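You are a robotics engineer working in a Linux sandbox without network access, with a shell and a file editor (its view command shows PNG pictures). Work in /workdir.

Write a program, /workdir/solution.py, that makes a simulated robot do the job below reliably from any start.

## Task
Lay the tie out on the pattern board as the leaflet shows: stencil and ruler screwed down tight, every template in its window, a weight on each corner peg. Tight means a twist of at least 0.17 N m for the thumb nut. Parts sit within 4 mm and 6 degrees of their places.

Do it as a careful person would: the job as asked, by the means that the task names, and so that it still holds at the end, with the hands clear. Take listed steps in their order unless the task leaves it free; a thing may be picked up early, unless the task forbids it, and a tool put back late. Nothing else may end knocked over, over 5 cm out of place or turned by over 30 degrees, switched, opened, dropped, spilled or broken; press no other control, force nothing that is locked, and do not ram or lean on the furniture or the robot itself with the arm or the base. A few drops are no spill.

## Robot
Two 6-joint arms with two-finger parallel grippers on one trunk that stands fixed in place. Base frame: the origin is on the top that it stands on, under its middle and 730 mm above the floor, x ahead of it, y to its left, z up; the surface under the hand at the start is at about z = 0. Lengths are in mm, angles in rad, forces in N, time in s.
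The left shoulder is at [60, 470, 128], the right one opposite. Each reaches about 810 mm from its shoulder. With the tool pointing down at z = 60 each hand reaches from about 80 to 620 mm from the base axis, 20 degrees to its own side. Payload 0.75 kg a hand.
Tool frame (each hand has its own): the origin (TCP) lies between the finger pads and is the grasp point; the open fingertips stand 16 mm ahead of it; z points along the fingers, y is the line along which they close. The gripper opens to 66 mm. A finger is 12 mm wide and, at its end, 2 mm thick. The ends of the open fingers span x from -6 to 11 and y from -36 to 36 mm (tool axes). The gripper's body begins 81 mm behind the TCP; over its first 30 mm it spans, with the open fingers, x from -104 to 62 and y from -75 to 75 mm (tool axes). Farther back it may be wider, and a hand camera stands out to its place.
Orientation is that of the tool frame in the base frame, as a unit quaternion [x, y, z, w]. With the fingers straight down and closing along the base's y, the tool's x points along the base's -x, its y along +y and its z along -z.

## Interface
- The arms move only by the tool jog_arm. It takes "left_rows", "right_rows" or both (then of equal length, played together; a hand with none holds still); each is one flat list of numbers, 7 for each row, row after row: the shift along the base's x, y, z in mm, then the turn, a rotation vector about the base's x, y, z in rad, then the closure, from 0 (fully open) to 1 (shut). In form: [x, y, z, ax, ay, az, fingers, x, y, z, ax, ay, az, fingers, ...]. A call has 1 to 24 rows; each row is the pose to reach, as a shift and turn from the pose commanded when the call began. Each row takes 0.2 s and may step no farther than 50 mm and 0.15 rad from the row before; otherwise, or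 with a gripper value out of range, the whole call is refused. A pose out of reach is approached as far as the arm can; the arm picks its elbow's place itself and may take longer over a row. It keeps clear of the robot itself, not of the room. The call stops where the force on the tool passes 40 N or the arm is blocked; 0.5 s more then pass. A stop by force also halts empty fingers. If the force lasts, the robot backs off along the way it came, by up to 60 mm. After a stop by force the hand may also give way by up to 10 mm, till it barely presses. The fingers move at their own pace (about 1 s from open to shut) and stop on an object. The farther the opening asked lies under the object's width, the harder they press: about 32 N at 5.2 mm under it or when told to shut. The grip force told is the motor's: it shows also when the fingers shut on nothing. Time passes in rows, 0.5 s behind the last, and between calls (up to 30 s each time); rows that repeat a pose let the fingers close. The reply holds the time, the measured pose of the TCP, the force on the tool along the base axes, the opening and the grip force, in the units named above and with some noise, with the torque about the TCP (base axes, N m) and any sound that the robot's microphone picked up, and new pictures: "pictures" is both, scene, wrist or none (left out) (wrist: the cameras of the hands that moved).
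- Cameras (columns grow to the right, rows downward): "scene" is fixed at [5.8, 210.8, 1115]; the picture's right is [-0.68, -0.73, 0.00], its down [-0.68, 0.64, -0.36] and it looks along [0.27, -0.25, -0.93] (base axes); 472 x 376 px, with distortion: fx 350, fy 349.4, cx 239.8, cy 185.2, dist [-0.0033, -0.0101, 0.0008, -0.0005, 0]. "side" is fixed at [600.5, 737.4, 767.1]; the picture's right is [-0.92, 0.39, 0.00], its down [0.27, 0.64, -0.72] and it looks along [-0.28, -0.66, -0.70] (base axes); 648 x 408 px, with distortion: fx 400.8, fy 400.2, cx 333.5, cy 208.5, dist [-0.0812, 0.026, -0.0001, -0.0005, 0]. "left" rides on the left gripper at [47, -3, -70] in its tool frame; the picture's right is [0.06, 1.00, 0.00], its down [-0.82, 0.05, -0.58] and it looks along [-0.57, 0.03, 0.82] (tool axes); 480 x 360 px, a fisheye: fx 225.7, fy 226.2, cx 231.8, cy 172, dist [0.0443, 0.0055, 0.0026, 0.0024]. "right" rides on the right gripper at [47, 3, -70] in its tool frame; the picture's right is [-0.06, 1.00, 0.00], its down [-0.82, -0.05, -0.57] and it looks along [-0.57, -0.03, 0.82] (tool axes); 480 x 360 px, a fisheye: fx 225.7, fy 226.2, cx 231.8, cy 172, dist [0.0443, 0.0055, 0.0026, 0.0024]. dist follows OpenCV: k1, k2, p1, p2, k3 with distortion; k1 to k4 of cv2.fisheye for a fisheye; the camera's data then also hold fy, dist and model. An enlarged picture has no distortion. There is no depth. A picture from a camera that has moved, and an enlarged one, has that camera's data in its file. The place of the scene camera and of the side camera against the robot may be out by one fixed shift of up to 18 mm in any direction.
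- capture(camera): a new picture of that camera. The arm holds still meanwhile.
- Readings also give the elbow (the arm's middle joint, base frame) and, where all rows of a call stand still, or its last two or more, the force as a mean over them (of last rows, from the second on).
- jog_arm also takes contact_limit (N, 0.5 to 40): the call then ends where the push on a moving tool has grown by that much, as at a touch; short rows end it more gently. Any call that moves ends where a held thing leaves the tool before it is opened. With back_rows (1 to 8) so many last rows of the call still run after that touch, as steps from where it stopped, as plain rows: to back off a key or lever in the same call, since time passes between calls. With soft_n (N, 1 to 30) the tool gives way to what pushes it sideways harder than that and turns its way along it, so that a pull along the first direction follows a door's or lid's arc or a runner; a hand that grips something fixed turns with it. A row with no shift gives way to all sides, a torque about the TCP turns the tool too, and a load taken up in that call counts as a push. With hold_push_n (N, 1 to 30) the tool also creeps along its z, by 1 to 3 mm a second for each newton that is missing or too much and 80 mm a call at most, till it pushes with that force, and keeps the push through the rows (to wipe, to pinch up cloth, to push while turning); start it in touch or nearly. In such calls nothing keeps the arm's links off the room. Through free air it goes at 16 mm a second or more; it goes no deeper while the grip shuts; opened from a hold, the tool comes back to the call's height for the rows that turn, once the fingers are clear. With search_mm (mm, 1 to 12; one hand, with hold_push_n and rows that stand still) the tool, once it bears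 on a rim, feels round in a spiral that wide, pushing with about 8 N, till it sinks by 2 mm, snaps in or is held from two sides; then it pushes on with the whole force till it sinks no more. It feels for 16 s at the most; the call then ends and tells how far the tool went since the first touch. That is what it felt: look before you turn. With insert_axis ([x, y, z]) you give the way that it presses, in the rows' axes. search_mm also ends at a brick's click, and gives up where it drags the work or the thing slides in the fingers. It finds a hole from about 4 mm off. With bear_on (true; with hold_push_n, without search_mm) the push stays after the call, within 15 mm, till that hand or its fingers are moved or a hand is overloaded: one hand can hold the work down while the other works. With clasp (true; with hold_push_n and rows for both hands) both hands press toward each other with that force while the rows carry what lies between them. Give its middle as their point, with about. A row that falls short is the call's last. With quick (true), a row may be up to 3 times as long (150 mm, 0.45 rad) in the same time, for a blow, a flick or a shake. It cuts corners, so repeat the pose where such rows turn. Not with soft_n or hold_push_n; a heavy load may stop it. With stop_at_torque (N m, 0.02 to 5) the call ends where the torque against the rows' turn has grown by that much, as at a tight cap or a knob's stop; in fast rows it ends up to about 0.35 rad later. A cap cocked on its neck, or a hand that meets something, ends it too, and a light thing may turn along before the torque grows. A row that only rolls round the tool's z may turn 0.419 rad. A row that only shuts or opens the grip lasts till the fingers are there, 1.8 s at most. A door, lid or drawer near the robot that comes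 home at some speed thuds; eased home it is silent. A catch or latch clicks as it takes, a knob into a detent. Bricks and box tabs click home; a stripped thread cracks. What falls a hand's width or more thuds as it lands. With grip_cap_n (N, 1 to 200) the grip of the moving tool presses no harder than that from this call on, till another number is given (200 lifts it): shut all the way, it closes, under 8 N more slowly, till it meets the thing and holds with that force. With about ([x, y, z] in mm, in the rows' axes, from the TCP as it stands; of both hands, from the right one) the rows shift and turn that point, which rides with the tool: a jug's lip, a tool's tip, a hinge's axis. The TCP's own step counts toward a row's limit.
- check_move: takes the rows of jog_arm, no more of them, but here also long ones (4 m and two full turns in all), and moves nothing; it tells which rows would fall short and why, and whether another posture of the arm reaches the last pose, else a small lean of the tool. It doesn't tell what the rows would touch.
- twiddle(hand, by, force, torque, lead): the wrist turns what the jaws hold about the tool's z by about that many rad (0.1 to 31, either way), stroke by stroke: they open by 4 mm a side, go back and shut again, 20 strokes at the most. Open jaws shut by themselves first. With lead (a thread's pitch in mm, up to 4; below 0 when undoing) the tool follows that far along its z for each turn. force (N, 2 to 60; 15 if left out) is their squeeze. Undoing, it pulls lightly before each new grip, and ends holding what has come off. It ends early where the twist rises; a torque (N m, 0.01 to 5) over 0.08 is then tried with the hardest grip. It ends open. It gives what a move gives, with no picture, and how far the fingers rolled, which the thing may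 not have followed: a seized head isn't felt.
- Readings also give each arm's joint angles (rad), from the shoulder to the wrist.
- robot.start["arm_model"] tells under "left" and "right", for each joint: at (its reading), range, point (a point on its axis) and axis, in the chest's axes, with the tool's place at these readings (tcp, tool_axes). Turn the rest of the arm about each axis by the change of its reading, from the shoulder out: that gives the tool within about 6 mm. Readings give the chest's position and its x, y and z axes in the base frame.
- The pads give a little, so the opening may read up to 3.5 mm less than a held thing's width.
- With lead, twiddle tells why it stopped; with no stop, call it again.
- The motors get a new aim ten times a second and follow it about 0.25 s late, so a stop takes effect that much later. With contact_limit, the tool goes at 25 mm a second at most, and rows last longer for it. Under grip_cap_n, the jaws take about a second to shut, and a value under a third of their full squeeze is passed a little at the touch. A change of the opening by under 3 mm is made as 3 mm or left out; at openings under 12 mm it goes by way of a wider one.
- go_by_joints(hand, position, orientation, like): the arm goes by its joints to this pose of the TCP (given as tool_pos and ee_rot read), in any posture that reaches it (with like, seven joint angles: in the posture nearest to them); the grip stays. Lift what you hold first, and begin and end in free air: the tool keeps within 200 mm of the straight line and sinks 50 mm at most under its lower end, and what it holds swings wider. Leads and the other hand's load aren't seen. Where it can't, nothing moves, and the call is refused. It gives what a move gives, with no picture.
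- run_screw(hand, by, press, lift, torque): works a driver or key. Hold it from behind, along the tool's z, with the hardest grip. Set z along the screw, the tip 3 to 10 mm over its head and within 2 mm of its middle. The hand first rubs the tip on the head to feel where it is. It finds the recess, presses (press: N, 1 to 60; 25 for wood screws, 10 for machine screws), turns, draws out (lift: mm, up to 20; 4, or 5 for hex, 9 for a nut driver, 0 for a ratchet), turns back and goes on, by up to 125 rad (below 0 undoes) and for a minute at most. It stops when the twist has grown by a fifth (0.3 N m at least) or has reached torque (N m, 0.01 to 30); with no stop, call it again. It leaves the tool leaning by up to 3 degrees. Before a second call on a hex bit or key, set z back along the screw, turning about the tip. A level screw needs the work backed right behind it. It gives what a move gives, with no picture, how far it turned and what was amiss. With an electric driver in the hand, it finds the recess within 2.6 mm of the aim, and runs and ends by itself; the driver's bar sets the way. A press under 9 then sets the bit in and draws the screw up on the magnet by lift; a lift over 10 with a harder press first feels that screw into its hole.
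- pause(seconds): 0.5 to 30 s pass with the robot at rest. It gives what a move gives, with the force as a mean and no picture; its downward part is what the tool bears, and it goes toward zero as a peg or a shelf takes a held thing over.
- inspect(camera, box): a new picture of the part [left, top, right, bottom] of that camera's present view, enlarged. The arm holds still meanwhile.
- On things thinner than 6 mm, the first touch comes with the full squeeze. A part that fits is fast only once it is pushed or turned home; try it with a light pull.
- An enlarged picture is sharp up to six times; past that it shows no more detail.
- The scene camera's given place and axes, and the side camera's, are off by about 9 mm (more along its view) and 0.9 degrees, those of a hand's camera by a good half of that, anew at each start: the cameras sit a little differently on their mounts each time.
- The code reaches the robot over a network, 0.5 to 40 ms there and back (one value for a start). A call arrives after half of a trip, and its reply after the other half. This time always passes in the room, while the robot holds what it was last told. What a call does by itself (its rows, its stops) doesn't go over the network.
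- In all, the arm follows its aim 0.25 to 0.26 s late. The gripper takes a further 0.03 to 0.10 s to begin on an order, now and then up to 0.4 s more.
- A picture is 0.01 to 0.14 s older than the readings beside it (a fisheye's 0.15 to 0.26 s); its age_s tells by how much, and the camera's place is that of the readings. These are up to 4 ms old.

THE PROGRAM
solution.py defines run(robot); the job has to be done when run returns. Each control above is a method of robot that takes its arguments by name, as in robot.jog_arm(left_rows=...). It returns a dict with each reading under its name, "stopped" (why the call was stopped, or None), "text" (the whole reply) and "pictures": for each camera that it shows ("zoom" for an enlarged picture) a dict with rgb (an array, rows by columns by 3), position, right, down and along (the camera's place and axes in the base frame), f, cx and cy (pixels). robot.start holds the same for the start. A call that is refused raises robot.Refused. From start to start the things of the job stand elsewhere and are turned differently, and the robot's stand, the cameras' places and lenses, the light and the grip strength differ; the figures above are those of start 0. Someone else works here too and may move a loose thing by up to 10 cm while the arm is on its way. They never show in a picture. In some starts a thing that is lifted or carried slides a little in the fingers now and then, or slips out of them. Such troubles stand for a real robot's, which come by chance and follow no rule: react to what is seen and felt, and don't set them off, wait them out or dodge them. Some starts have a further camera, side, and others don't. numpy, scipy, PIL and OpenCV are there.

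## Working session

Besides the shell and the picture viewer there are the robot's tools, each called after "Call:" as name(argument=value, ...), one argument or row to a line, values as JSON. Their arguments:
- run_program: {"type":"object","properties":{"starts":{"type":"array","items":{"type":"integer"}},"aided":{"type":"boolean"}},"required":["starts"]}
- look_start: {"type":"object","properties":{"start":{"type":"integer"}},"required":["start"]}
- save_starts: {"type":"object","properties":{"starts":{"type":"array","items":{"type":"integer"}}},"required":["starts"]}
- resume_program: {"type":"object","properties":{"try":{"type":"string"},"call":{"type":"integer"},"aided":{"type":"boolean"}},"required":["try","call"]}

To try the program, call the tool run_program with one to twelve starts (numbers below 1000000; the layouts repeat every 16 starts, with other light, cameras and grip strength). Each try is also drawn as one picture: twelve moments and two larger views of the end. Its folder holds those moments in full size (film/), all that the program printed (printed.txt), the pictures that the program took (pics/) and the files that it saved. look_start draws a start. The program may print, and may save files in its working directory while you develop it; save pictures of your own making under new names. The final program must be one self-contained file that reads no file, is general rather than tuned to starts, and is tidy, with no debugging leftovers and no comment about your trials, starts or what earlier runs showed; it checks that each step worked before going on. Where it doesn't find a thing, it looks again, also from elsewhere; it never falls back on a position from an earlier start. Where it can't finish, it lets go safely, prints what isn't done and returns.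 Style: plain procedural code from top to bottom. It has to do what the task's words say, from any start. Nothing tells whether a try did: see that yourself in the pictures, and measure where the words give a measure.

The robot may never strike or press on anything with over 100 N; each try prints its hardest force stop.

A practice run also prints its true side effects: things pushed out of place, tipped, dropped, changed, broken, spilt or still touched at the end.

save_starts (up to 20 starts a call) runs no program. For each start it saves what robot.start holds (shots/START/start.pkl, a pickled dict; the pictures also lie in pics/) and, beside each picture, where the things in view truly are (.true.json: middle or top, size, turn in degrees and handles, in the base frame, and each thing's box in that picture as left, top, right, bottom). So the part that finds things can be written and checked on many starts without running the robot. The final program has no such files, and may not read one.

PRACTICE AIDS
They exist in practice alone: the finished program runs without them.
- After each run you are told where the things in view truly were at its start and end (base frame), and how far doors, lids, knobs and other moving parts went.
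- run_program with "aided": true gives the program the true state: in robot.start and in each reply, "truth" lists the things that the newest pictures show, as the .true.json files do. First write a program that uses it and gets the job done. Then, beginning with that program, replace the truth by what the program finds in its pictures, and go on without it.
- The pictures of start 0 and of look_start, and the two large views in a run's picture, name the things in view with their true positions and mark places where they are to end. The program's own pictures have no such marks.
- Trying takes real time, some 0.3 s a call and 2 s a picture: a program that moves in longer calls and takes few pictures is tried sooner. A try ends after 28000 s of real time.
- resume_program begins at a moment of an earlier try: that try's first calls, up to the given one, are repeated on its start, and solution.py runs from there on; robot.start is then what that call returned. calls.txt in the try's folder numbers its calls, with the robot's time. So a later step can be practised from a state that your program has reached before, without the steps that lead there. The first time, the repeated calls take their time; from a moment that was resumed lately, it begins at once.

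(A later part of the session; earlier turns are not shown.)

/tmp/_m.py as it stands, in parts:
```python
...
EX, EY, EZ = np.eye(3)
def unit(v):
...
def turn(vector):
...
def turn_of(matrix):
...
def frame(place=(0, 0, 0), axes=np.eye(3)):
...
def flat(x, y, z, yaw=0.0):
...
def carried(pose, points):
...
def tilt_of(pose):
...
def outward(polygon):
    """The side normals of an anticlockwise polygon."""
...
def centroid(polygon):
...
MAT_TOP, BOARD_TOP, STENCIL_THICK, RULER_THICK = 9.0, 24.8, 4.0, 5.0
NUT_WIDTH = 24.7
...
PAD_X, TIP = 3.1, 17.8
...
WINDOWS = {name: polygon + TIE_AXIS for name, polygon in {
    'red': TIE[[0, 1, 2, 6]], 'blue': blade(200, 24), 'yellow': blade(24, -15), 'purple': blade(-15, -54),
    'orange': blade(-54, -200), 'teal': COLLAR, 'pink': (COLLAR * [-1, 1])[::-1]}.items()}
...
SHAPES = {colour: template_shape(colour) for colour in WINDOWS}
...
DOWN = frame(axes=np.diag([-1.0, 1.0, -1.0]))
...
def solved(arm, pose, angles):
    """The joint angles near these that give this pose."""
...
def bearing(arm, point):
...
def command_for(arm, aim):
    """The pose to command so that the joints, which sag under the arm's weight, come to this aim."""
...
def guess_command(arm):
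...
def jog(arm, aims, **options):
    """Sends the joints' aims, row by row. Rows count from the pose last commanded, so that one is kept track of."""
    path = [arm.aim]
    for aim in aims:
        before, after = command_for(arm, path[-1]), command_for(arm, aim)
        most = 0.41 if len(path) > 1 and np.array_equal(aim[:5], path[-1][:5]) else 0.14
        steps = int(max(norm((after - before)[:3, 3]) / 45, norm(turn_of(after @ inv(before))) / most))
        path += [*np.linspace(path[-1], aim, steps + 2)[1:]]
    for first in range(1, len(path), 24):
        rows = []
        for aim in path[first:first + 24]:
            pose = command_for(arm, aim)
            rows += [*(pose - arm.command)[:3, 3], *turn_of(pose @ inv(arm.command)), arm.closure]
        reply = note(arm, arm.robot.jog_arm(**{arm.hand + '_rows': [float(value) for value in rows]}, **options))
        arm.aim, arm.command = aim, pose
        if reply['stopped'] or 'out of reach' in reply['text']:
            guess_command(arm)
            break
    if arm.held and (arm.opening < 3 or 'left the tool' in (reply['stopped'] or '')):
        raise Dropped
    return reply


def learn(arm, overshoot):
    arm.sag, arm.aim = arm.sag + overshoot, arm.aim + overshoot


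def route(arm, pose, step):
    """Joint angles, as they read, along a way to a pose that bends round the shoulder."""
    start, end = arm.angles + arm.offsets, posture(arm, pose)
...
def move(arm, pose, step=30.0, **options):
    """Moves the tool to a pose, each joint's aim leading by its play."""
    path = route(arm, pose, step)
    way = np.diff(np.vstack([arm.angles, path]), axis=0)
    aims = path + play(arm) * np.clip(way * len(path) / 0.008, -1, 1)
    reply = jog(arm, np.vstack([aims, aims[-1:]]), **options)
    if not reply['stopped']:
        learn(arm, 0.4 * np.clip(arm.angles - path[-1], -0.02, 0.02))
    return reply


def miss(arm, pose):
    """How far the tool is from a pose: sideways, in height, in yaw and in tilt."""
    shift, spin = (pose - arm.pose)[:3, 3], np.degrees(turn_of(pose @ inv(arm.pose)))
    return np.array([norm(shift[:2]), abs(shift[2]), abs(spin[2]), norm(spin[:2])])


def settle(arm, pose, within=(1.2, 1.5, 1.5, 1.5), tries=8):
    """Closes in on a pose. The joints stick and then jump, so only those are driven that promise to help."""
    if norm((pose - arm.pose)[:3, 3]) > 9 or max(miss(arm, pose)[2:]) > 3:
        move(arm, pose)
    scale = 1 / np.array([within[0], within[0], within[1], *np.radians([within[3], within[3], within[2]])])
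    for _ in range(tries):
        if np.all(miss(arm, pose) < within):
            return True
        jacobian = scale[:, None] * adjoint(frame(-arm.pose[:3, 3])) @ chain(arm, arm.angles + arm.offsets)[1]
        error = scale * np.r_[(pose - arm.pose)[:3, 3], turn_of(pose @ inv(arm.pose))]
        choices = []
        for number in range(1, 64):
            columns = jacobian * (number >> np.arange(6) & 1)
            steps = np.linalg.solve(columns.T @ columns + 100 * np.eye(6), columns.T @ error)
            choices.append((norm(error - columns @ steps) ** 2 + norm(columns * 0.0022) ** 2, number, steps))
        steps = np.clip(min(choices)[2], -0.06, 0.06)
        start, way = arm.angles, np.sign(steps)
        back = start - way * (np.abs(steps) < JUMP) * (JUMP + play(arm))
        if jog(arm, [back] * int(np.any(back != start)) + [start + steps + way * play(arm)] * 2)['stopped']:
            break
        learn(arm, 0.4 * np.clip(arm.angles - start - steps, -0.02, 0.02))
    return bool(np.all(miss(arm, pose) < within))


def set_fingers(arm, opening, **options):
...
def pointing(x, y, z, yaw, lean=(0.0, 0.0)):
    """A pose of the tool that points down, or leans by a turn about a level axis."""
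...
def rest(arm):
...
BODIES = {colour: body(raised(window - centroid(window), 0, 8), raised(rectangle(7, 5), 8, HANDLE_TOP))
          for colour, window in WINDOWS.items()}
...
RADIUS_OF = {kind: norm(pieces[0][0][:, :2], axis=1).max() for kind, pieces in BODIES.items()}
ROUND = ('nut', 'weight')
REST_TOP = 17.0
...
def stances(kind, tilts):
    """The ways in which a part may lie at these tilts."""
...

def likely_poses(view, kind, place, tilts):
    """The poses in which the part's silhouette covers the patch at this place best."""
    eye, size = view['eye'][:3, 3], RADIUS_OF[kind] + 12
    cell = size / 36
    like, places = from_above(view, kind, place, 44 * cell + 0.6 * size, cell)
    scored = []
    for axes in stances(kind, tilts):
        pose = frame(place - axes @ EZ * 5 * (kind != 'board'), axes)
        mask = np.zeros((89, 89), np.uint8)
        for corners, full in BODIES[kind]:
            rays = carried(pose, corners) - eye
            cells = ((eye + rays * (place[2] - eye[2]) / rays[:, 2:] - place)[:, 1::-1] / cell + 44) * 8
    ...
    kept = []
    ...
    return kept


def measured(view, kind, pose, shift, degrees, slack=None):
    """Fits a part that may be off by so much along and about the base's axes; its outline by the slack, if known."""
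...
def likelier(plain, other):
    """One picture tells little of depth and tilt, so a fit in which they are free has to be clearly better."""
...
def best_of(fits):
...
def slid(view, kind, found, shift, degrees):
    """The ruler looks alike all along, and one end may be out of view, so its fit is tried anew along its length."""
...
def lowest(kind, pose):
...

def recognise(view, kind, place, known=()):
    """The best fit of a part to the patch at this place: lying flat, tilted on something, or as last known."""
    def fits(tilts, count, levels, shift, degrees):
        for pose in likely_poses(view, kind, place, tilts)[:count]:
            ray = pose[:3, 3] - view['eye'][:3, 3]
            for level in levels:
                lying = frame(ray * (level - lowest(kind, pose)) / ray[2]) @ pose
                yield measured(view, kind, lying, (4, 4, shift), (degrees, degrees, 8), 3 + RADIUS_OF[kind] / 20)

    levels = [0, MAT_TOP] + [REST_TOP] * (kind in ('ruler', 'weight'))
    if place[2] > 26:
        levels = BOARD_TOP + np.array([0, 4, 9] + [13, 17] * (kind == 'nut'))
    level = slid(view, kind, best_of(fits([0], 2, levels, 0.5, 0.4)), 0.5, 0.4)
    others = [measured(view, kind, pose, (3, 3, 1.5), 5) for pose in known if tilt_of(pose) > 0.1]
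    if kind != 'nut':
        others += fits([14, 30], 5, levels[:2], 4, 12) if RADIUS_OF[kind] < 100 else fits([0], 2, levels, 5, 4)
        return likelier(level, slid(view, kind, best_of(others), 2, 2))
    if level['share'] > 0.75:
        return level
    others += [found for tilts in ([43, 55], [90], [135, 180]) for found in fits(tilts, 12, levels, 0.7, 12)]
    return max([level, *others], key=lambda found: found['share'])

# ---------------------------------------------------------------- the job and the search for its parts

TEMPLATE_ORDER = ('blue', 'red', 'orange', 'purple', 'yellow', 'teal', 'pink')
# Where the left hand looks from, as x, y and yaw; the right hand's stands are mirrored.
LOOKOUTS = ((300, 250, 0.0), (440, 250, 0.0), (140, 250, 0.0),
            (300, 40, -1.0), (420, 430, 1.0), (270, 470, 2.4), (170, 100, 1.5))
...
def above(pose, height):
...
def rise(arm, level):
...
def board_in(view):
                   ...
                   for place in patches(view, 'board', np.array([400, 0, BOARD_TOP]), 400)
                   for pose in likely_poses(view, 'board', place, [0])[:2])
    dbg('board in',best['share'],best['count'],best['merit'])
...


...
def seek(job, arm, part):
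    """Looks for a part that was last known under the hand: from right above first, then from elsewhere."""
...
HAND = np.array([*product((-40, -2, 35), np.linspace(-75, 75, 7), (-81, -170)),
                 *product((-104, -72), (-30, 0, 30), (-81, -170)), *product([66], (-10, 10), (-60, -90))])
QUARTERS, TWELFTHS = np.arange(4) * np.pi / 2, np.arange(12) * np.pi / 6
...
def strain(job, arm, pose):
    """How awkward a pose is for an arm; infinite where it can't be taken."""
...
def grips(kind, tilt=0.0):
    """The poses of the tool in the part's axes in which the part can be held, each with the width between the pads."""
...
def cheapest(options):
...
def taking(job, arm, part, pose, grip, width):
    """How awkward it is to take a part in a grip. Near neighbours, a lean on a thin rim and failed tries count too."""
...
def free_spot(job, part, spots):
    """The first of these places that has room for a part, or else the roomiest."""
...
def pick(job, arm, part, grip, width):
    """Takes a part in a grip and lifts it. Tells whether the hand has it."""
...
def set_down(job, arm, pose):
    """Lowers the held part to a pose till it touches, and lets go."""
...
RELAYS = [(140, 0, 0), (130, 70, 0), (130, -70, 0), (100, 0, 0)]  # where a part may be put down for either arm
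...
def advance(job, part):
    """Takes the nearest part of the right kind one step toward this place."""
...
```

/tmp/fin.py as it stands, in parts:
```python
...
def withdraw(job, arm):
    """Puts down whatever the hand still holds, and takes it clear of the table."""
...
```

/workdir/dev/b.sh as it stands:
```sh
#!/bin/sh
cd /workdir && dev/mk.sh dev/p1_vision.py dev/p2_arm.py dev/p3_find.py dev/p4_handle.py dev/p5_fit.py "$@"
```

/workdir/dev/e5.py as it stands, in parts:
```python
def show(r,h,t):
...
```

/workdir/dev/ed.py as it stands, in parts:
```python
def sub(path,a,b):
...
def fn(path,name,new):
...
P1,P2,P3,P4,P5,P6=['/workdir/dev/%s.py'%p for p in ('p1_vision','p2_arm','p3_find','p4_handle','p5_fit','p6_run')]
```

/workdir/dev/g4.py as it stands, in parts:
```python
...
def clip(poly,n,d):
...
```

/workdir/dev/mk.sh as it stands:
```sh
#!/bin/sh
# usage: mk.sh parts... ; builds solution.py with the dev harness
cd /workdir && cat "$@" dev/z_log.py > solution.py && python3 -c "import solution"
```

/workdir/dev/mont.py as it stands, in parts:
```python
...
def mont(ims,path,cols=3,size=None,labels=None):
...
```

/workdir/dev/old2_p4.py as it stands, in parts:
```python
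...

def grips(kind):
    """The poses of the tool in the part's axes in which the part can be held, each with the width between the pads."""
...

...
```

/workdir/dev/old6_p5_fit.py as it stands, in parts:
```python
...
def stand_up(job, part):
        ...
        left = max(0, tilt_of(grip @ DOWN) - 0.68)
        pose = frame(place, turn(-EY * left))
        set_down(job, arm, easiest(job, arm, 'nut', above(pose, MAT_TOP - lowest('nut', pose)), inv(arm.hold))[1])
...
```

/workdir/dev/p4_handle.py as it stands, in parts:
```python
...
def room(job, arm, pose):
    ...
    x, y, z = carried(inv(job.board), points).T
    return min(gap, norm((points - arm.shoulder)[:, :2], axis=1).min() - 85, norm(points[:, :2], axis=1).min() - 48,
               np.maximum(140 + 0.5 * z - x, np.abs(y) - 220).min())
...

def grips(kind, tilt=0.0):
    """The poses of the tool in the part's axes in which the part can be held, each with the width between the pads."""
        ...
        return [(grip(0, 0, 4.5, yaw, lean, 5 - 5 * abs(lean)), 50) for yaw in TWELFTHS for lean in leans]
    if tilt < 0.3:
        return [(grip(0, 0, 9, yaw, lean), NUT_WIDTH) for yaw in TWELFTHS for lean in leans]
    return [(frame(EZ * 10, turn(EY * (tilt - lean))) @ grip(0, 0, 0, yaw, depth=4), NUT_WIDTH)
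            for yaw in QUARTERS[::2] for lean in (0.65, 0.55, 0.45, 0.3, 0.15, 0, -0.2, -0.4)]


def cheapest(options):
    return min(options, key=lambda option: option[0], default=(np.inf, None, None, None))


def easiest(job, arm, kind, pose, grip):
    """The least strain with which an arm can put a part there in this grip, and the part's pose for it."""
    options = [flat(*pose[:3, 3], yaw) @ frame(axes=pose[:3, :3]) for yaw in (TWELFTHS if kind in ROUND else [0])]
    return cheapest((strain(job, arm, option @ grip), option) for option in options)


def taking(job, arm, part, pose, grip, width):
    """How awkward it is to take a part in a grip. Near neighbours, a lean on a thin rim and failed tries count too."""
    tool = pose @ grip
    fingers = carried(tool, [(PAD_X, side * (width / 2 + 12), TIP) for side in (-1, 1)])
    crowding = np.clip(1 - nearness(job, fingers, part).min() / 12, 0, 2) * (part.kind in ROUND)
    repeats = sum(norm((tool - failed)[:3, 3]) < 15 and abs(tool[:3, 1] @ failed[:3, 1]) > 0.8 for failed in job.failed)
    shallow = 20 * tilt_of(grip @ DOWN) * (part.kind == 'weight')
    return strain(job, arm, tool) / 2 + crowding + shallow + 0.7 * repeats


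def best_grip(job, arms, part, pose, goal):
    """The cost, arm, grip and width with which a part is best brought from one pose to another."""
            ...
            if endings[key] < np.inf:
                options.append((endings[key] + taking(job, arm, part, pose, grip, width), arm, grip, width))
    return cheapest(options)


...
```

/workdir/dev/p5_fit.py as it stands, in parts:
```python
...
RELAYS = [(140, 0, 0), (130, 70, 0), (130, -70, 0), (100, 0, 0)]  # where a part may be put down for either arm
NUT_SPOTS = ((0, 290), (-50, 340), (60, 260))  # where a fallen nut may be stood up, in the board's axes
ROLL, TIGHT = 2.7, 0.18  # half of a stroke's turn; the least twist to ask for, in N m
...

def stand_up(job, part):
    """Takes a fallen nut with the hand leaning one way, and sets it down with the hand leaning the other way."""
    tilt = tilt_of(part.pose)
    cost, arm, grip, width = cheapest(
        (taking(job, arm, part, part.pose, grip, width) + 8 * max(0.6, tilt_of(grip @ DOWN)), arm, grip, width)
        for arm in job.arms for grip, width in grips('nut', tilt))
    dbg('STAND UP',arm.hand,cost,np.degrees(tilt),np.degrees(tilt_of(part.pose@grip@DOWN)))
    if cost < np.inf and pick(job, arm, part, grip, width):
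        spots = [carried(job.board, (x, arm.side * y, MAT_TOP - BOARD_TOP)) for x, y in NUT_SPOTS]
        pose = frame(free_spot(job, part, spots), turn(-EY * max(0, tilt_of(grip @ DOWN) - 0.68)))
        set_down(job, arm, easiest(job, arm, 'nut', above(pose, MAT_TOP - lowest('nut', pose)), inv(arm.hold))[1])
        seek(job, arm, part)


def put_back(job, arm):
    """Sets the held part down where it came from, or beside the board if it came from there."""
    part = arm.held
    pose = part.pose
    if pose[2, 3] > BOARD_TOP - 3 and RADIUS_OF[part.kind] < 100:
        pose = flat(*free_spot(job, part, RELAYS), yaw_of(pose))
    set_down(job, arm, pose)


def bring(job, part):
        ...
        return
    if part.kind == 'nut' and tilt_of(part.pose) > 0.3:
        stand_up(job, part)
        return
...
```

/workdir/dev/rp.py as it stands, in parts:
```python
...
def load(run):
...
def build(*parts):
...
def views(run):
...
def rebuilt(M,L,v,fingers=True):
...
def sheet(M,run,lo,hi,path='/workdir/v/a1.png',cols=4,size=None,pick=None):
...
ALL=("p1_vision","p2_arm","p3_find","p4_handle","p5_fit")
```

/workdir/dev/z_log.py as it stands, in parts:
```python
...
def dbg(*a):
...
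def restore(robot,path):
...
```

```bash
cd /workdir/dev; cat > m1.py <<'E'
from ed import *
# arm layer: a move that falls short counts as stopped, and the sag can't run away
sub(P2,"""        arm.aim, arm.command = aim, pose
        if reply['stopped'] or 'out of reach' in reply['text']:
            guess_command(arm)
""","""        arm.aim, arm.command = aim, pose
        if 'out of reach' in reply['text']:
            reply = dict(reply, stopped=reply['stopped'] or 'out of reach')
        if reply['stopped']:
            guess_command(arm)
""")
fn(P2,'learn','''
def learn(arm, overshoot):
    """Puts a share of how far the joints went past their goal down to the sag."""
    sag = np.clip(arm.sag + 0.4 * np.clip(overshoot, -0.02, 0.02), -0.03, 0.05)
    arm.sag, arm.aim = sag, arm.aim + sag - arm.sag
''')
sub(P2,"learn(arm, 0.4 * np.clip(arm.angles - path[-1], -0.02, 0.02))","learn(arm, arm.angles - path[-1])")
sub(P2,"learn(arm, 0.4 * np.clip(arm.angles - start - steps, -0.02, 0.02))","learn(arm, arm.angles - start - steps)")
sub(P2,'''def miss(arm, pose):''','''def meets_body(arm, pose):
    """Asks the robot whether the arm would meet the robot's own body on its way down to a pose."""
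    path = route(arm, frame(EZ * 55) @ pose, 30)
    rows, spin = [], np.zeros(3)
    for angles in [*path[::-4][::-1], solved(arm, pose, path[-1] + arm.offsets) - arm.offsets]:
        command = command_for(arm, angles)
        short = turn_of(command @ inv(arm.command))
        spin = min(short, short - 2 * np.pi * unit(short), key=lambda way: norm(way - spin))
        rows += [*(command - arm.command)[:3, 3], *spin, arm.closure]
    return "robot's body" in arm.robot.check_move(**{arm.hand + '_rows': [float(value) for value in rows]})['text']


def miss(arm, pose):''')
# recognition of toppled templates
sub(P3,'''def likely_poses(view, kind, place, tilts):
    """The poses in which the part's silhouette covers the patch at this place best."""''','''def toppled(kind):
    """The ways in which a template may lie that has fallen over: on any face of its hull but the base."""
    faces = np.unique(ConvexHull(np.vstack([corners for corners, _ in BODIES[kind]])).equations[:, :3].round(3), axis=0)
    return [turn(EZ * yaw) @ turn(unit(np.cross(EZ, face + 1e-6)) * np.arccos(-face[2]))
            for face in faces[faces[:, 2] > -0.5] for yaw in np.radians(np.arange(0, 360, 12))]


def likely_poses(view, kind, place, ways):
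    """The poses, of these ways to lie, in which the part's silhouette covers the patch at this place best."""''')
sub(P3,"    for axes in stances(kind, tilts):\n","    for axes in ways:\n")
fn(P3,'recognise','''
def recognise(view, kind, place, known=()):
    """The best fit of a part to the patch at this place: flat, tilted on something, fallen over, or as last known."""
    def fits(ways, count, levels, shift, degrees):
        for pose in likely_poses(view, kind, place, ways)[:count]:
            ray = pose[:3, 3] - view['eye'][:3, 3]
            for level in levels:
                lying = frame(ray * (level - lowest(kind, pose)) / ray[2]) @ pose
                yield measured(view, kind, lying, (4, 4, shift), (degrees, degrees, 8), 3 + RADIUS_OF[kind] / 20)

    levels = [0, MAT_TOP] + [REST_TOP] * (kind in ('ruler', 'weight'))
    if place[2] > 26:
        levels = BOARD_TOP + np.array([0, 4, 9] + [13, 17] * (kind == 'nut'))
    level = slid(view, kind, best_of(fits(stances(kind, [0]), 2, levels, 0.5, 0.4)), 0.5, 0.4)
    others = [measured(view, kind, pose, (3, 3, 1.5), 5) for pose in known if tilt_of(pose) > 0.1]
    if kind == 'nut':
        for tilts in ([43, 55], [90], [135, 180]) if level['share'] <= 0.75 else ():
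            others += fits(stances(kind, tilts), 12, levels, 0.7, 12)
        return level if level['share'] > 0.75 else max([level, *others], key=lambda found: found['share'])
    if RADIUS_OF[kind] > 100:
        others += fits(stances(kind, [0]), 2, levels, 5, 4)
    else:
        others += fits(stances(kind, [14, 30]), 5, levels[:2], 4, 12)
    if kind in WINDOWS and level['share'] < 0.75:
        others += fits(toppled(kind), 12, levels, 0.7, 3)
    return likelier(level, slid(view, kind, best_of(others), 2, 2))
''')
sub(P4,"likely_poses(view, 'board', place, [0])[:2])","likely_poses(view, 'board', place, stances('board', [0]))[:2])")
E
python3 m1.py; cat > t85.py <<'E'
from rp import *
from numpy.linalg import inv,norm
import re
np.set_printoptions(suppress=True,precision=1,linewidth=200)
M=build(*ALL)
run='036_start42'; L=load(run); V={v['i']:v for v in views(run)}
ims=[];lab=[]
for line in open('/workdir/runs/'+run+'/dbg.txt'):
    m=re.match(r'\[(\d+)\] spot teal \[([^\]]*)\]',line)
    if not m or int(m[1])<730 or int(m[1])>970: continue
    i=int(m[1]); w=rebuilt(M,L,V[i]); t=time.time()
    f=M.recognise(w,'teal',np.array(m[2].split(),float))
    print(i,'%.2f %d %.2f'%(f['share'],f['count'],f['merit']),f['pose'][:3,3],np.degrees(M.turn_of(f['pose'])),'tilt %.0f low %.1f'%(np.degrees(M.tilt_of(f['pose'])),M.lowest('teal',f['pose'])),'%.1fs'%(time.time()-t))
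    ims.append(show(M,w,[(M.SHAPES['teal'],inv(w['eye'])@f['pose'])])); lab.append(str(i))
mont(ims[:8],'/workdir/v/a1.png',4,None,lab)
E
python3 t85.py
```

```text
732 0.92 137 0.45 [148.8   0.8  12.2] [ 80.4  83.4 -83. ] tilt 101 low -0.7 1.3s
736 0.60 119 0.37 [148.8   1.3  10.9] [ 82.   76.8 -75.4] tilt 100 low -5.2 1.3s
746 0.86 129 0.54 [151.5   2.   11.8] [ 80.4  83.2 -82.1] tilt 101 low -1.0 1.2s
758 0.72 176 0.48 [150.4   2.6  12.9] [ 79.2  82.8 -83. ] tilt 100 low 0.1 1.1s
763 0.94 168 0.47 [149.4   1.4  10.9] [ 80.5  84.3 -82.6] tilt 101 low -2.2 1.3s
799 0.87 137 0.55 [151.4   2.   11.8] [ 80.5  83.3 -82.1] tilt 101 low -1.0 1.1s
810 0.62 195 0.43 [151.3   3.3  12.4] [ 80.6  81.4 -83.4] tilt 100 low -0.2 1.2s
815 0.72 113 0.49 [150.2   1.9  10.5] [ 80.5  83.8 -82.2] tilt 101 low -2.5 1.2s
850 0.85 132 0.55 [152.1   1.7  11.9] [ 80.3  83.2 -82.1] tilt 101 low -0.9 1.1s
861 0.63 194 0.43 [151.5   4.2  12.6] [ 80.4  81.7 -83.5] tilt 100 low 0.0 1.2s
866 0.91 169 0.51 [150.1   2.1  11.3] [ 80.5  84.1 -81.9] tilt 101 low -1.7 1.2s
881 0.93 180 0.54 [148.9   1.7  12.5] [ 80.5  83.1 -81.8] tilt 101 low -0.3 1.2s
902 0.86 134 0.54 [151.8   1.9  11.8] [ 80.4  83.1 -82. ] tilt 101 low -1.0 1.2s
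913 0.63 182 0.42 [150.9   3.   13. ] [ 79.6  82.1 -83.5] tilt 99 low 0.3 1.2s
918 0.67 138 0.47 [149.8   1.5  10.7] [ 79.8  86.  -85.6] tilt 101 low -3.2 1.3s
933 0.93 182 0.54 [148.8   1.4  12.6] [ 79.9  83.8 -82.7] tilt 101 low -0.4 1.5s
954 0.86 135 0.54 [151.7   1.5  12.1] [ 80.5  83.2 -82.2] tilt 101 low -0.7 1.4s
965 0.67 184 0.42 [151.    2.5  13. ] [ 78.7  82.8 -83.2] tilt 99 low 0.2 1.5s
970 0.90 166 0.50 [150.1   1.8  11.4] [ 80.6  84.3 -81.7] tilt 102 low -1.6 1.4s
```

View /workdir/v/a1.png

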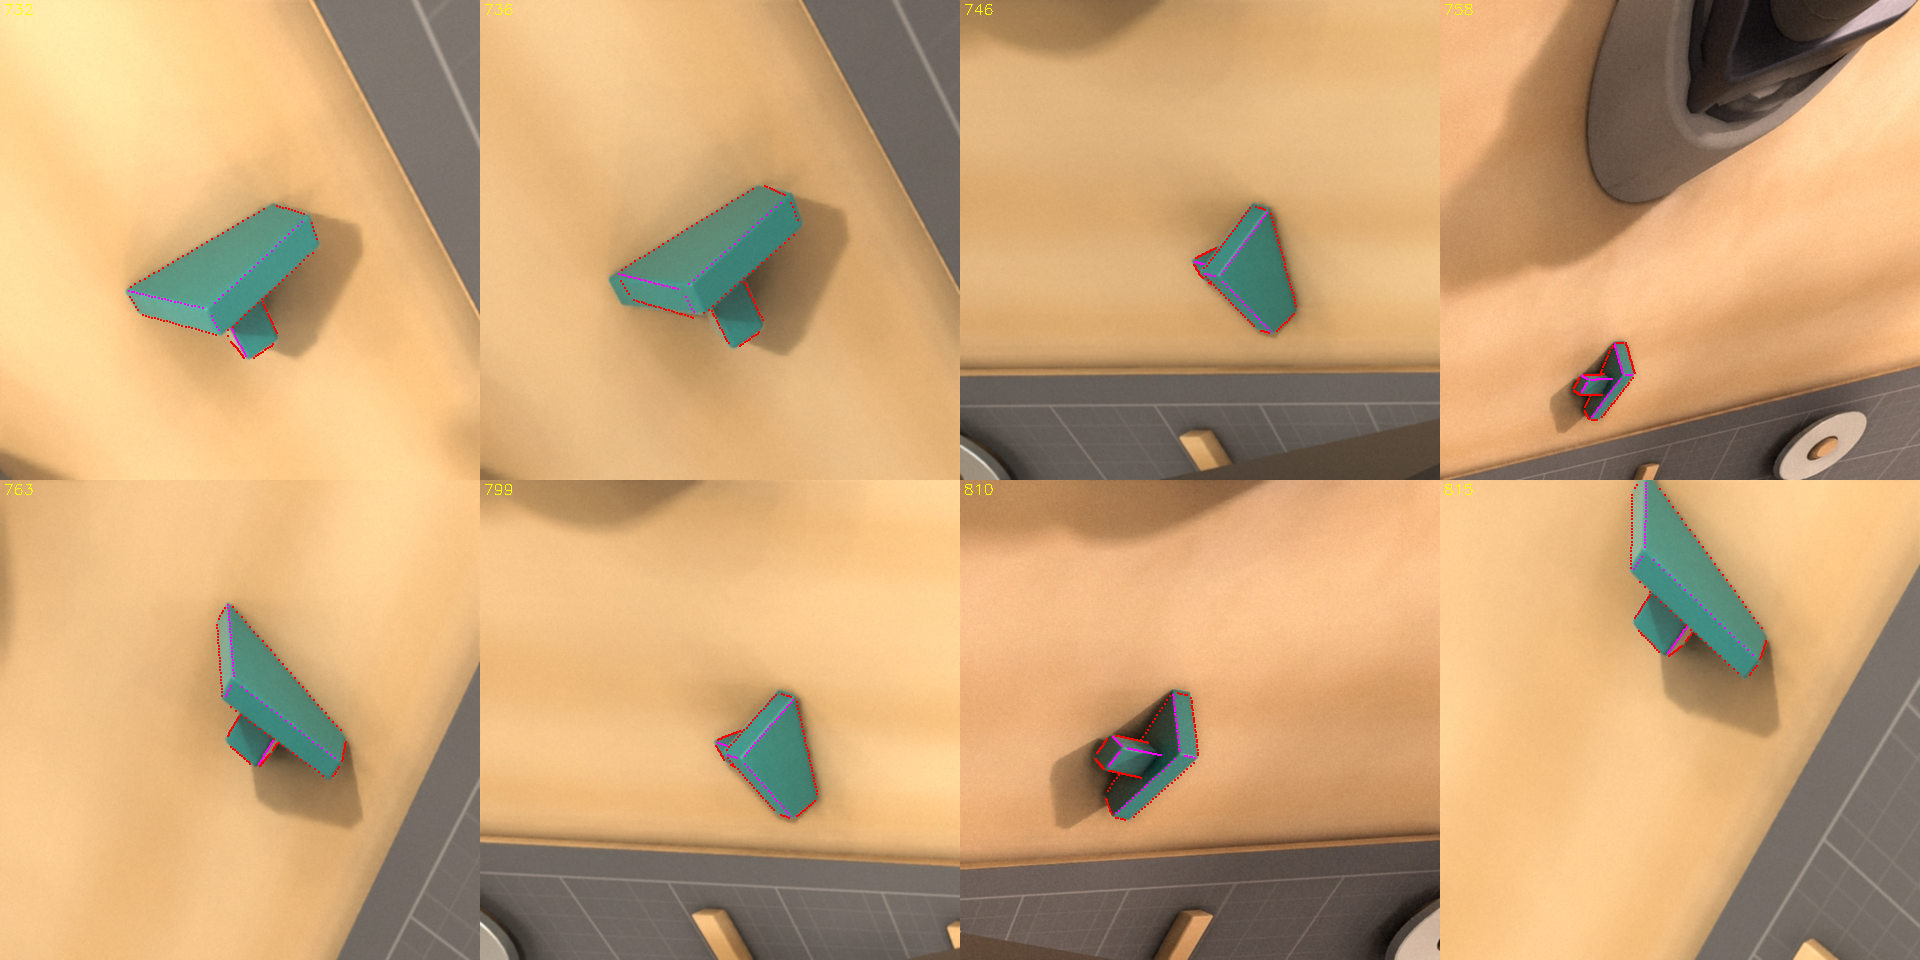

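```bash
cd /workdir/dev; cat > m2.py <<'E'
from ed import *
sub(P4,"def grips(kind, tilt=0.0):","def grips(kind):")
sub(P4,'''    if tilt < 0.3:
        return [(grip(0, 0, 9, yaw, lean), NUT_WIDTH) for yaw in TWELFTHS for lean in leans]
    return [(frame(EZ * 10, turn(EY * (tilt - lean))) @ grip(0, 0, 0, yaw, depth=4), NUT_WIDTH)
            for yaw in QUARTERS[::2] for lean in (0.65, 0.55, 0.45, 0.3, 0.15, 0, -0.2, -0.4)]
''','''    return [(grip(0, 0, 9, yaw, lean), NUT_WIDTH) for yaw in TWELFTHS for lean in leans]


def fallen_nut_grips(pose):
    """Grips across a fallen nut's head, with the width and a cost for what they leave of its tilt."""
    for yaw, lean in product(QUARTERS[::2], (0.65, 0.55, 0.45, 0.3, 0.15, 0, -0.2, -0.4)):
        tips = frame(EZ * 10, turn(EY * (tilt_of(pose) - lean))) @ pointing(0, 0, 0, yaw)
        yield tips @ frame((-PAD_X, 0, 4 - TIP)), NUT_WIDTH, 8 * max(0.6, abs(tilt_of(pose) - lean))


def rocked(tool, angle):
    """The tool's pose after it has leant sideways about its fingertips."""
    return tool @ frame(EZ * TIP, turn(EX * angle)) @ frame(-EZ * TIP)


def fallen_template_grips(kind, pose):
    """Grips on a fallen template's faces beside its handle, with the width and a cost for being shallow or askew."""
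    polygon = WINDOWS[kind] - centroid(WINDOWS[kind])
    normals = outward(polygon)
    for way, side, skew in product((0, 0.25, -0.25, 0.5, -0.5), (EZ, -EZ), (0, 0.2, -0.2, 0.4, -0.4)):
        up = turn(EZ * (np.arctan2(pose[2, 1], pose[2, 0]) + way)) @ EX
        rim = 1 / (normals @ up[:2] / (normals * polygon).sum(1)).max()
        depth = min(9, rim - np.abs(up) @ (7, 5, 0) - 2)
        tips = frame(up * (rim - depth) + EZ * 4, np.c_[np.cross(up, side), side, -up])
        yield rocked(tips @ frame((-PAD_X, 0, -TIP)), skew), 8, (9 - depth) / 3 + 6 * abs(skew)
''')
fn(P4,'easiest','''
def first_allowed(pose, options):
    """The cheapest way to take a part that lies so. Close to an arm's foot, the robot is asked whether it can."""
    for cost, arm, grip, width in sorted(options, key=lambda option: option[0]):
        if cost < np.inf:
            tool = frame(6 * unit(arm.shoulder * [1, 1, 0] - pose[:3, 3]) - 3 * EZ) @ pose @ grip
            if norm((carried(tool, HAND) - arm.shoulder)[:, :2], axis=1).min() > 140 or not meets_body(arm, tool):
                return cost, arm, grip, width
    return np.inf, None, None, None


def easiest(job, arm, kind, pose, grip):
    """The least strain with which an arm can put a part there, and the pose for it. Round or leaning, it may spin."""
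    yaws = TWELFTHS if kind in ROUND or tilt_of(pose) > 0.3 else [0]
    options = [flat(*pose[:3, 3], yaw) @ frame(axes=pose[:3, :3]) for yaw in yaws]
    return cheapest((strain(job, arm, option @ grip), option) for option in options)
''')
sub(P4,"""arm, grip, width))
    return cheapest(options)
""","""arm, grip, width))
    return first_allowed(pose, options)
""")
sub(P4,"axis=1).min() - 85,","axis=1).min() - 80,")
fn(P5,'stand_up','''
def stand_up(job, part):
    """Takes a fallen part with the hand leaning one way, and sets it down with the hand leaning the other way.

    A template still leans when it is let go, but little enough to drop onto its base.
    """
    ways = [*(fallen_nut_grips(part.pose) if part.kind == 'nut' else fallen_template_grips(part.kind, part.pose))]
    cost, arm, grip, width = first_allowed(part.pose, [
        (taking(job, arm, part, part.pose, grip, width) + extra, arm, grip, width)
        for arm in job.arms for grip, width, extra in ways])
    dbg('STAND UP',part.kind,arm and arm.hand,cost,np.degrees(tilt_of(part.pose)),arm and np.degrees(tilt_of(part.pose@grip@DOWN)),arm and grip[:3])
    if cost == np.inf:
        part.pose = None
    elif pick(job, arm, part, grip, width):
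        if part.kind in WINDOWS:
            arm.hold = arm.first_hold = arm.hold @ grip @ inv(rocked(grip, np.arctan(grip[2, 2] / grip[2, 1])))
        grip = inv(arm.hold)
        spots = [carried(job.board, (x, arm.side * y, MAT_TOP - BOARD_TOP)) for x, y in STANDING_SPOTS]
        spot = free_spot(job, part, spots + RELAYS[:1])
        pose = frame(spot, turn(unit(np.cross(EZ, grip[:3, 2])) * max(0, tilt_of(grip @ DOWN) - 0.68)))
        set_down(job, arm, easiest(job, arm, part.kind, above(pose, spot[2] - lowest(part.kind, pose)), grip)[1])
        seek(job, arm, part)
''')
sub(P5,"NUT_SPOTS = ((0, 290), (-50, 340), (60, 260))  # where a fallen nut may be stood up, in the board's axes","STANDING_SPOTS = ((0, 290), (-50, 340), (60, 260))  # where a fallen part may be stood up, in the board's axes")
sub(P5,"    if part.kind == 'nut' and tilt_of(part.pose) > 0.3:\n        stand_up","    if part.kind == 'nut' and tilt_of(part.pose) > 0.3 or part.kind in WINDOWS and tilt_of(part.pose) > 1.0:\n        stand_up")
s=open(P5).read().replace("spot = free_spot(job, part, spots + RELAYS[:1])","place = free_spot(job, part, spots + RELAYS[:1])").replace("pose = frame(spot, turn(","pose = frame(place, turn(").replace("above(pose, spot[2] - lowest","above(pose, place[2] - lowest"); open(P5,'w').write(s)
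E
python3 m2.py; cat > e22.py <<'E'

def review(job): pass
def run(robot):
    job=restore(robot,'036_start42/cp_p9')
    for a in job.arms: guess_command(a); a.closure=0.0
    part=job.parts[9]
    seek(job,job.arms[0],part)
    for _ in range(6):
        if not part.done: advance(job,part)
    for arm in job.arms: withdraw(job,arm)
    print([p.kind for p in job.parts if not p.done])
E
./b.sh dev/e22.py; cd ..; sed -n 728,734p runs/036_start42/calls.txt | cut -c1-150
```

```text
728 1076.6 s jog_arm
729 1077.9 s jog_arm
730 1079.9 s jog_arm
731 1079.9 s capture
732 1080.0 s inspect
733 1082.9 s jog_arm
734 1084.1 s jog_arm
```

Call:
resume_program(
  try="036_start42",
  call=732,
)

```text
start 42: the program ran to its end; ended at 1151 s after 53 calls; force stops 0; side effects: none; picture: runs/038_start42/film.png
truly, at the start (base frame, mm): pattern board middle [394.0, -14.0, 28.0], turned -91.0 degrees; tie stencil middle [397.0, 383.0, 21.0], turned -61.0 degrees; guide ruler middle [230.0, -11.0, 20.0], turned -91.0 degrees; knot template middle [490.0, -450.0, 21.0], turned 152.0 degrees; upper blade template middle [465.0, -267.0, 21.0], turned -106.0 degrees; middle blade template middle [319.0, -392.0, 21.0], turned -28.0 degrees; lower blade template middle [306.0, -263.0, 21.0], turned -101.0 degrees; tip template middle [412.0, -436.0, 21.0], turned 150.0 degrees; collar template middle [470.0, -340.0, 21.0], turned -111.0 degrees; collar template middle [401.0, -278.0, 21.0], turned 74.0 degrees; pattern weight middle [230.0, 174.0, 20.0], turned -91.0 degrees; pattern weight middle [225.0, -196.0, 20.0], turned -91.0 degrees; pattern weight middle [224.0, -286.0, 20.0], turned -91.0 degrees; pattern weight middle [223.0, -376.0,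 20.0], turned -91.0 degrees; thumb nut middle [190.0, 240.0, 17.0], turned -63.0 degrees; thumb nut middle [122.0, 196.0, 8.0], turned -87.0 degrees
truly, at the end (base frame, mm): pattern board middle [393.0, -13.0, 28.0], turned -91.0 degrees; tie stencil middle [393.0, -13.0, 37.0], turned -91.0 degrees; guide ruler middle [330.0, -12.0, 31.0], turned -91.0 degrees; knot template middle [417.0, 68.0, 37.0], turned -91.0 degrees; upper blade template middle [417.0, 26.0, 37.0], turned -90.0 degrees; middle blade template middle [416.0, -12.0, 37.0], turned -90.0 degrees; lower blade template middle [416.0, -51.0, 37.0], turned -91.0 degrees; tip template middle [413.0, -86.0, 37.0], turned -91.0 degrees; collar template middle [470.0, -340.0, 21.0], turned -111.0 degrees; collar template middle [453.0, 67.0, 37.0], turned -91.0 degrees; pattern weight middle [230.0, 174.0, 20.0], turned -91.0 degrees; pattern weight middle [225.0, -196.0, 20.0], turned -91.0 degrees; pattern weight middle [224.0, -286.0, 20.0], turned -91.0 degrees; pattern weight middle [223.0, -376.0, 20.0], turned -91.0 degrees; thumb nut middle [332.0, 83.0, 41.0], turned -81.0 degrees; thumb nut middle [329.0, -107.0, 41.0], turned 46.0 degrees
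```

```bash
cd /workdir; cat runs/038_start42/dbg.txt | cut -c1-200; cd dev; python3 - <<'E'
from rp import *
M=build(*ALL)
sheet(M,'038_start42',0,40)
E
```

```text
restored left 468.23
restored right 462.62
[3] spot teal [149.48  -5.15  14.  ] 0.92 134 0.43 100.35 [149.15   0.95  12.41]
[3] STAND UP teal left 1.11 100.35 10.35 [[  0.27   0.     0.96 -27.69]
 [ -0.96   0.     0.27  -4.54]
 [  0.    -1.     0.     4.  ]]
[7] locate teal 0.89 150 0.51 [150.13   2.11  11.94] [ 0.98  1.16 -0.47] 100.37
[9] at grip [0.74 0.05 0.02 0.18]
[10] closed 7.0 [0.68 0.92 0.05 0.06]
[15] hold 0.84 94 0.65 [-0.29  0.15 -1.08] [ 0.09  1.48 -0.39]
[17] set down [ 1.85  1.11 -1.5 ]
[24] spot teal [403.09 282.68  14.  ] 0.94 142 0.37 0.74 [403.19 283.91   8.91]
[24] INSTALL teal left 0.57 False 10 11.46
[27] locate teal 0.99 159 0.35 [403.02 284.07   8.83] [-0.18  0.15 -0.08] 1.11
[29] at grip [0.48 0.85 0.18 0.13]
[30] closed 8.9 [0.11 0.35 0.09 0.15]
[34] hold 0.98 83 0.43 [-0.1  -0.04  0.96] [ 0.09 -1.57 -0.36]
[35] sighted 0.68 231 [ 1.91  2.14 -1.17] [-0.24  0.26  0.1 ]
[37] hold 0.96 97 0.44 [-0.1  -0.03  0.96] [ 0.03 -1.6  -0.5 ]
[38] sighted 0.7 203 [-0.1   0.44 -0.74] [-0.33  0.33 -0.17]
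[40] tap 0 2 [ 0.21 -0.    9.86] [ 0.1  -0.52 -0.08]
[41]     press [ 0.39 -0.27  6.96] [-1.3, 1.1, 0.8]
[42]     press [-0.53  0.57  3.07] [-3.9, 2.9, 1.6]
[43]     press [-0.09  0.23  2.59] [-0.9, 1.2, 1.3]
[44]     press [0.01 0.79 0.65] [-4.0, 3.8, 2.1]
[45]     press [0.26 0.67 0.68] [-2.1, 2.6, 4.2]
[51] sighted 0.7 244 [ 0.37 -0.43 -0.63] [-0.21  0.23  0.21]
[51] verify teal True 0.42 1.0 150 0.42 [0.46 1.19 0.24] [ 0.14 -0.76 -0.21] 
[53] sighted 0.73 268 [-0.18  0.17 -1.31] [-0.18  0.25  0.01]
[53] verify red True 0.37 0.97 99 0.37 [ 0.94  0.4  -0.1 ] [ 0.74 -0.3   0.2 ] 
Traceback (most recent call last):
  File "solution.py", line 1860, in run
    try: _run(Proxy(robot))
         ~~~~^^^^^^^^^^^^^^
  File "solution.py", line 1809, in run
    for arm in job.arms: withdraw(job,arm)
                         ^^^^^^^^
NameError: name 'withdraw' is not defined
```

View /workdir/v/a1.png

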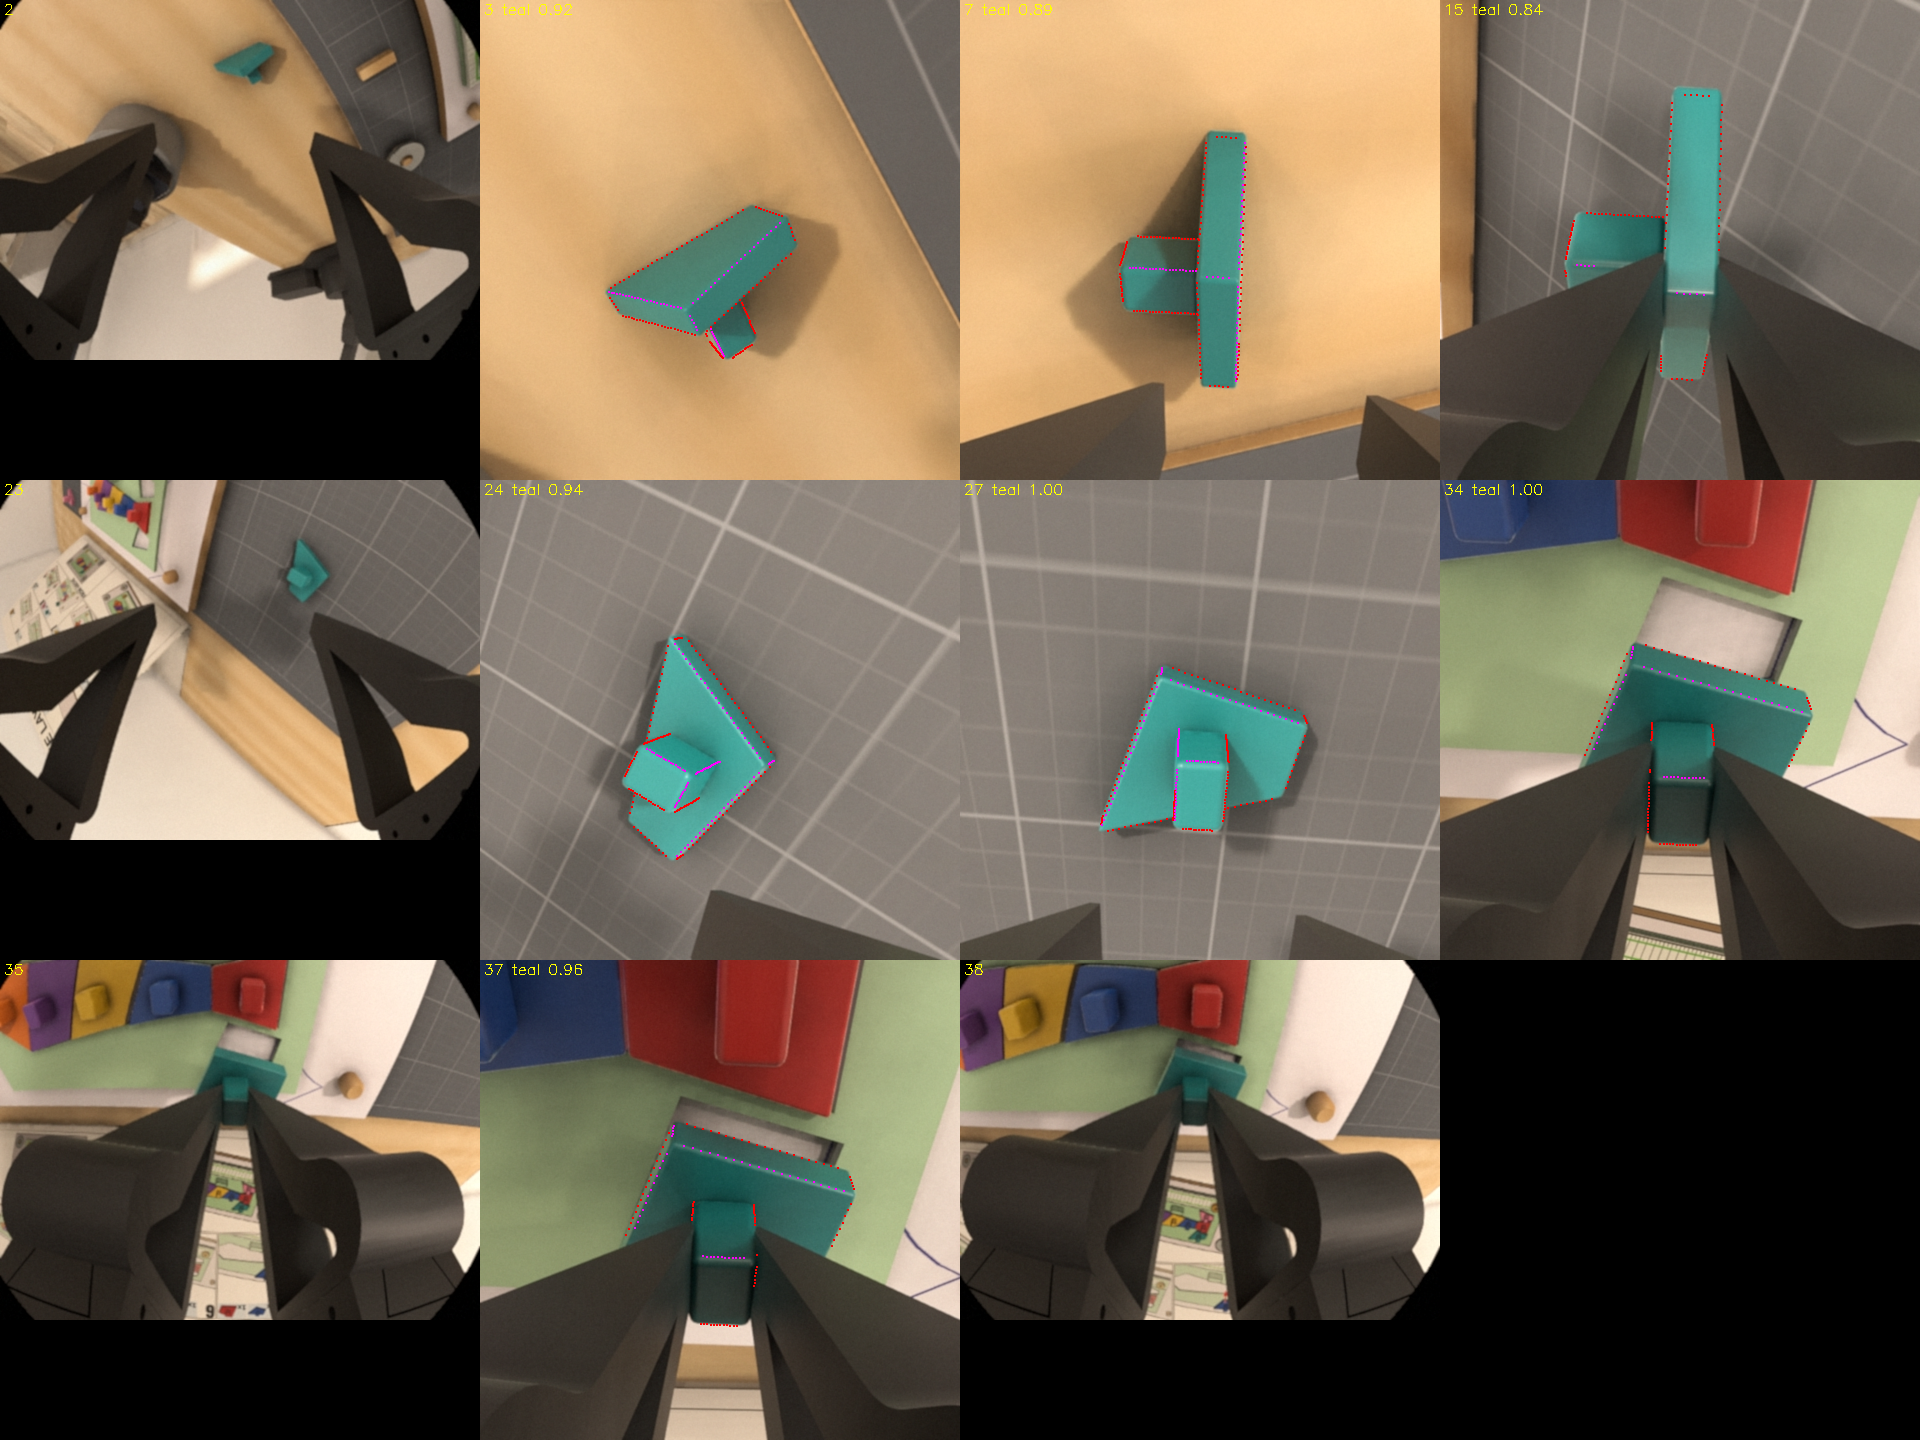

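```bash
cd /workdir
cat > dev/e23.py <<'E'

def finish(job,part,n=8):
    for _ in range(n):
        if not part.done: advance(job,part)
    print('RESULT',part.kind,part.done)
def topple(job,part,where):
    arm=job.arms[1]
    c,arm,grip,width=cheapest((taking(job,arm,part,part.pose,g,w),arm,g,w) for g,w in grips(part.kind))
    if not pick(job,arm,part,grip,width): return
    rise(arm,150)
    w=bearing(arm,where)
    yaw=w+job.random.choice([0,1.57,-1.57])
    move(arm,pointing(*where[:2],170,yaw))
    lean=(turn(EZ*w)@EX*1.45*job.random.choice([-1,1]))[:2]
    P=pointing(*where[:2],170,yaw,lean)
    for s in (0.5,1): move(arm,pointing(*where[:2],170,yaw,lean*s))
    low=carried(P,HAND)[:,2].min()
    move(arm,above(P,where[2]-low),12)
    arm.held=None; set_fingers(arm,50); rise(arm,190)
    for s in (0.5,0): move(arm,pointing(*where[:2],190,yaw,lean*s))
    seek(job,arm,part)
    dbg('TOPPLED',part.kind,part.pose is not None and np.degrees(tilt_of(part.pose)))
def run(robot):
    if robot.start['time_s']<400:
        job=restore(robot,'036_start50/cp_p2'); finish(job,job.parts[2],14); finish(job,job.parts[3],14)
    else:
        job=restore(robot,'036_start46/cp_p3'); finish(job,job.parts[3],14)
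        for part,where in zip(job.parts[4:11],[(160,-60,35),(390,-50,65),(450,-330,50),(160,-60,35),(330,-330,50),(400,-330,45),(400,-300,35)]):
            try: topple(job,part,where)
            except Dropped: job.arms[1].held=None; seek(job,job.arms[1],part)
            finish(job,part)
    for arm in job.arms: rise(arm,130); rest(arm)
    print([p.kind for p in job.parts if not p.done])
E
dev/b.sh dev/e23.py; sed -n 195p runs/036_start50/calls.txt; sed -n 334p runs/036_start46/calls.txt
```

```text
195 272.6 s capture
334 477.7 s inspect
```

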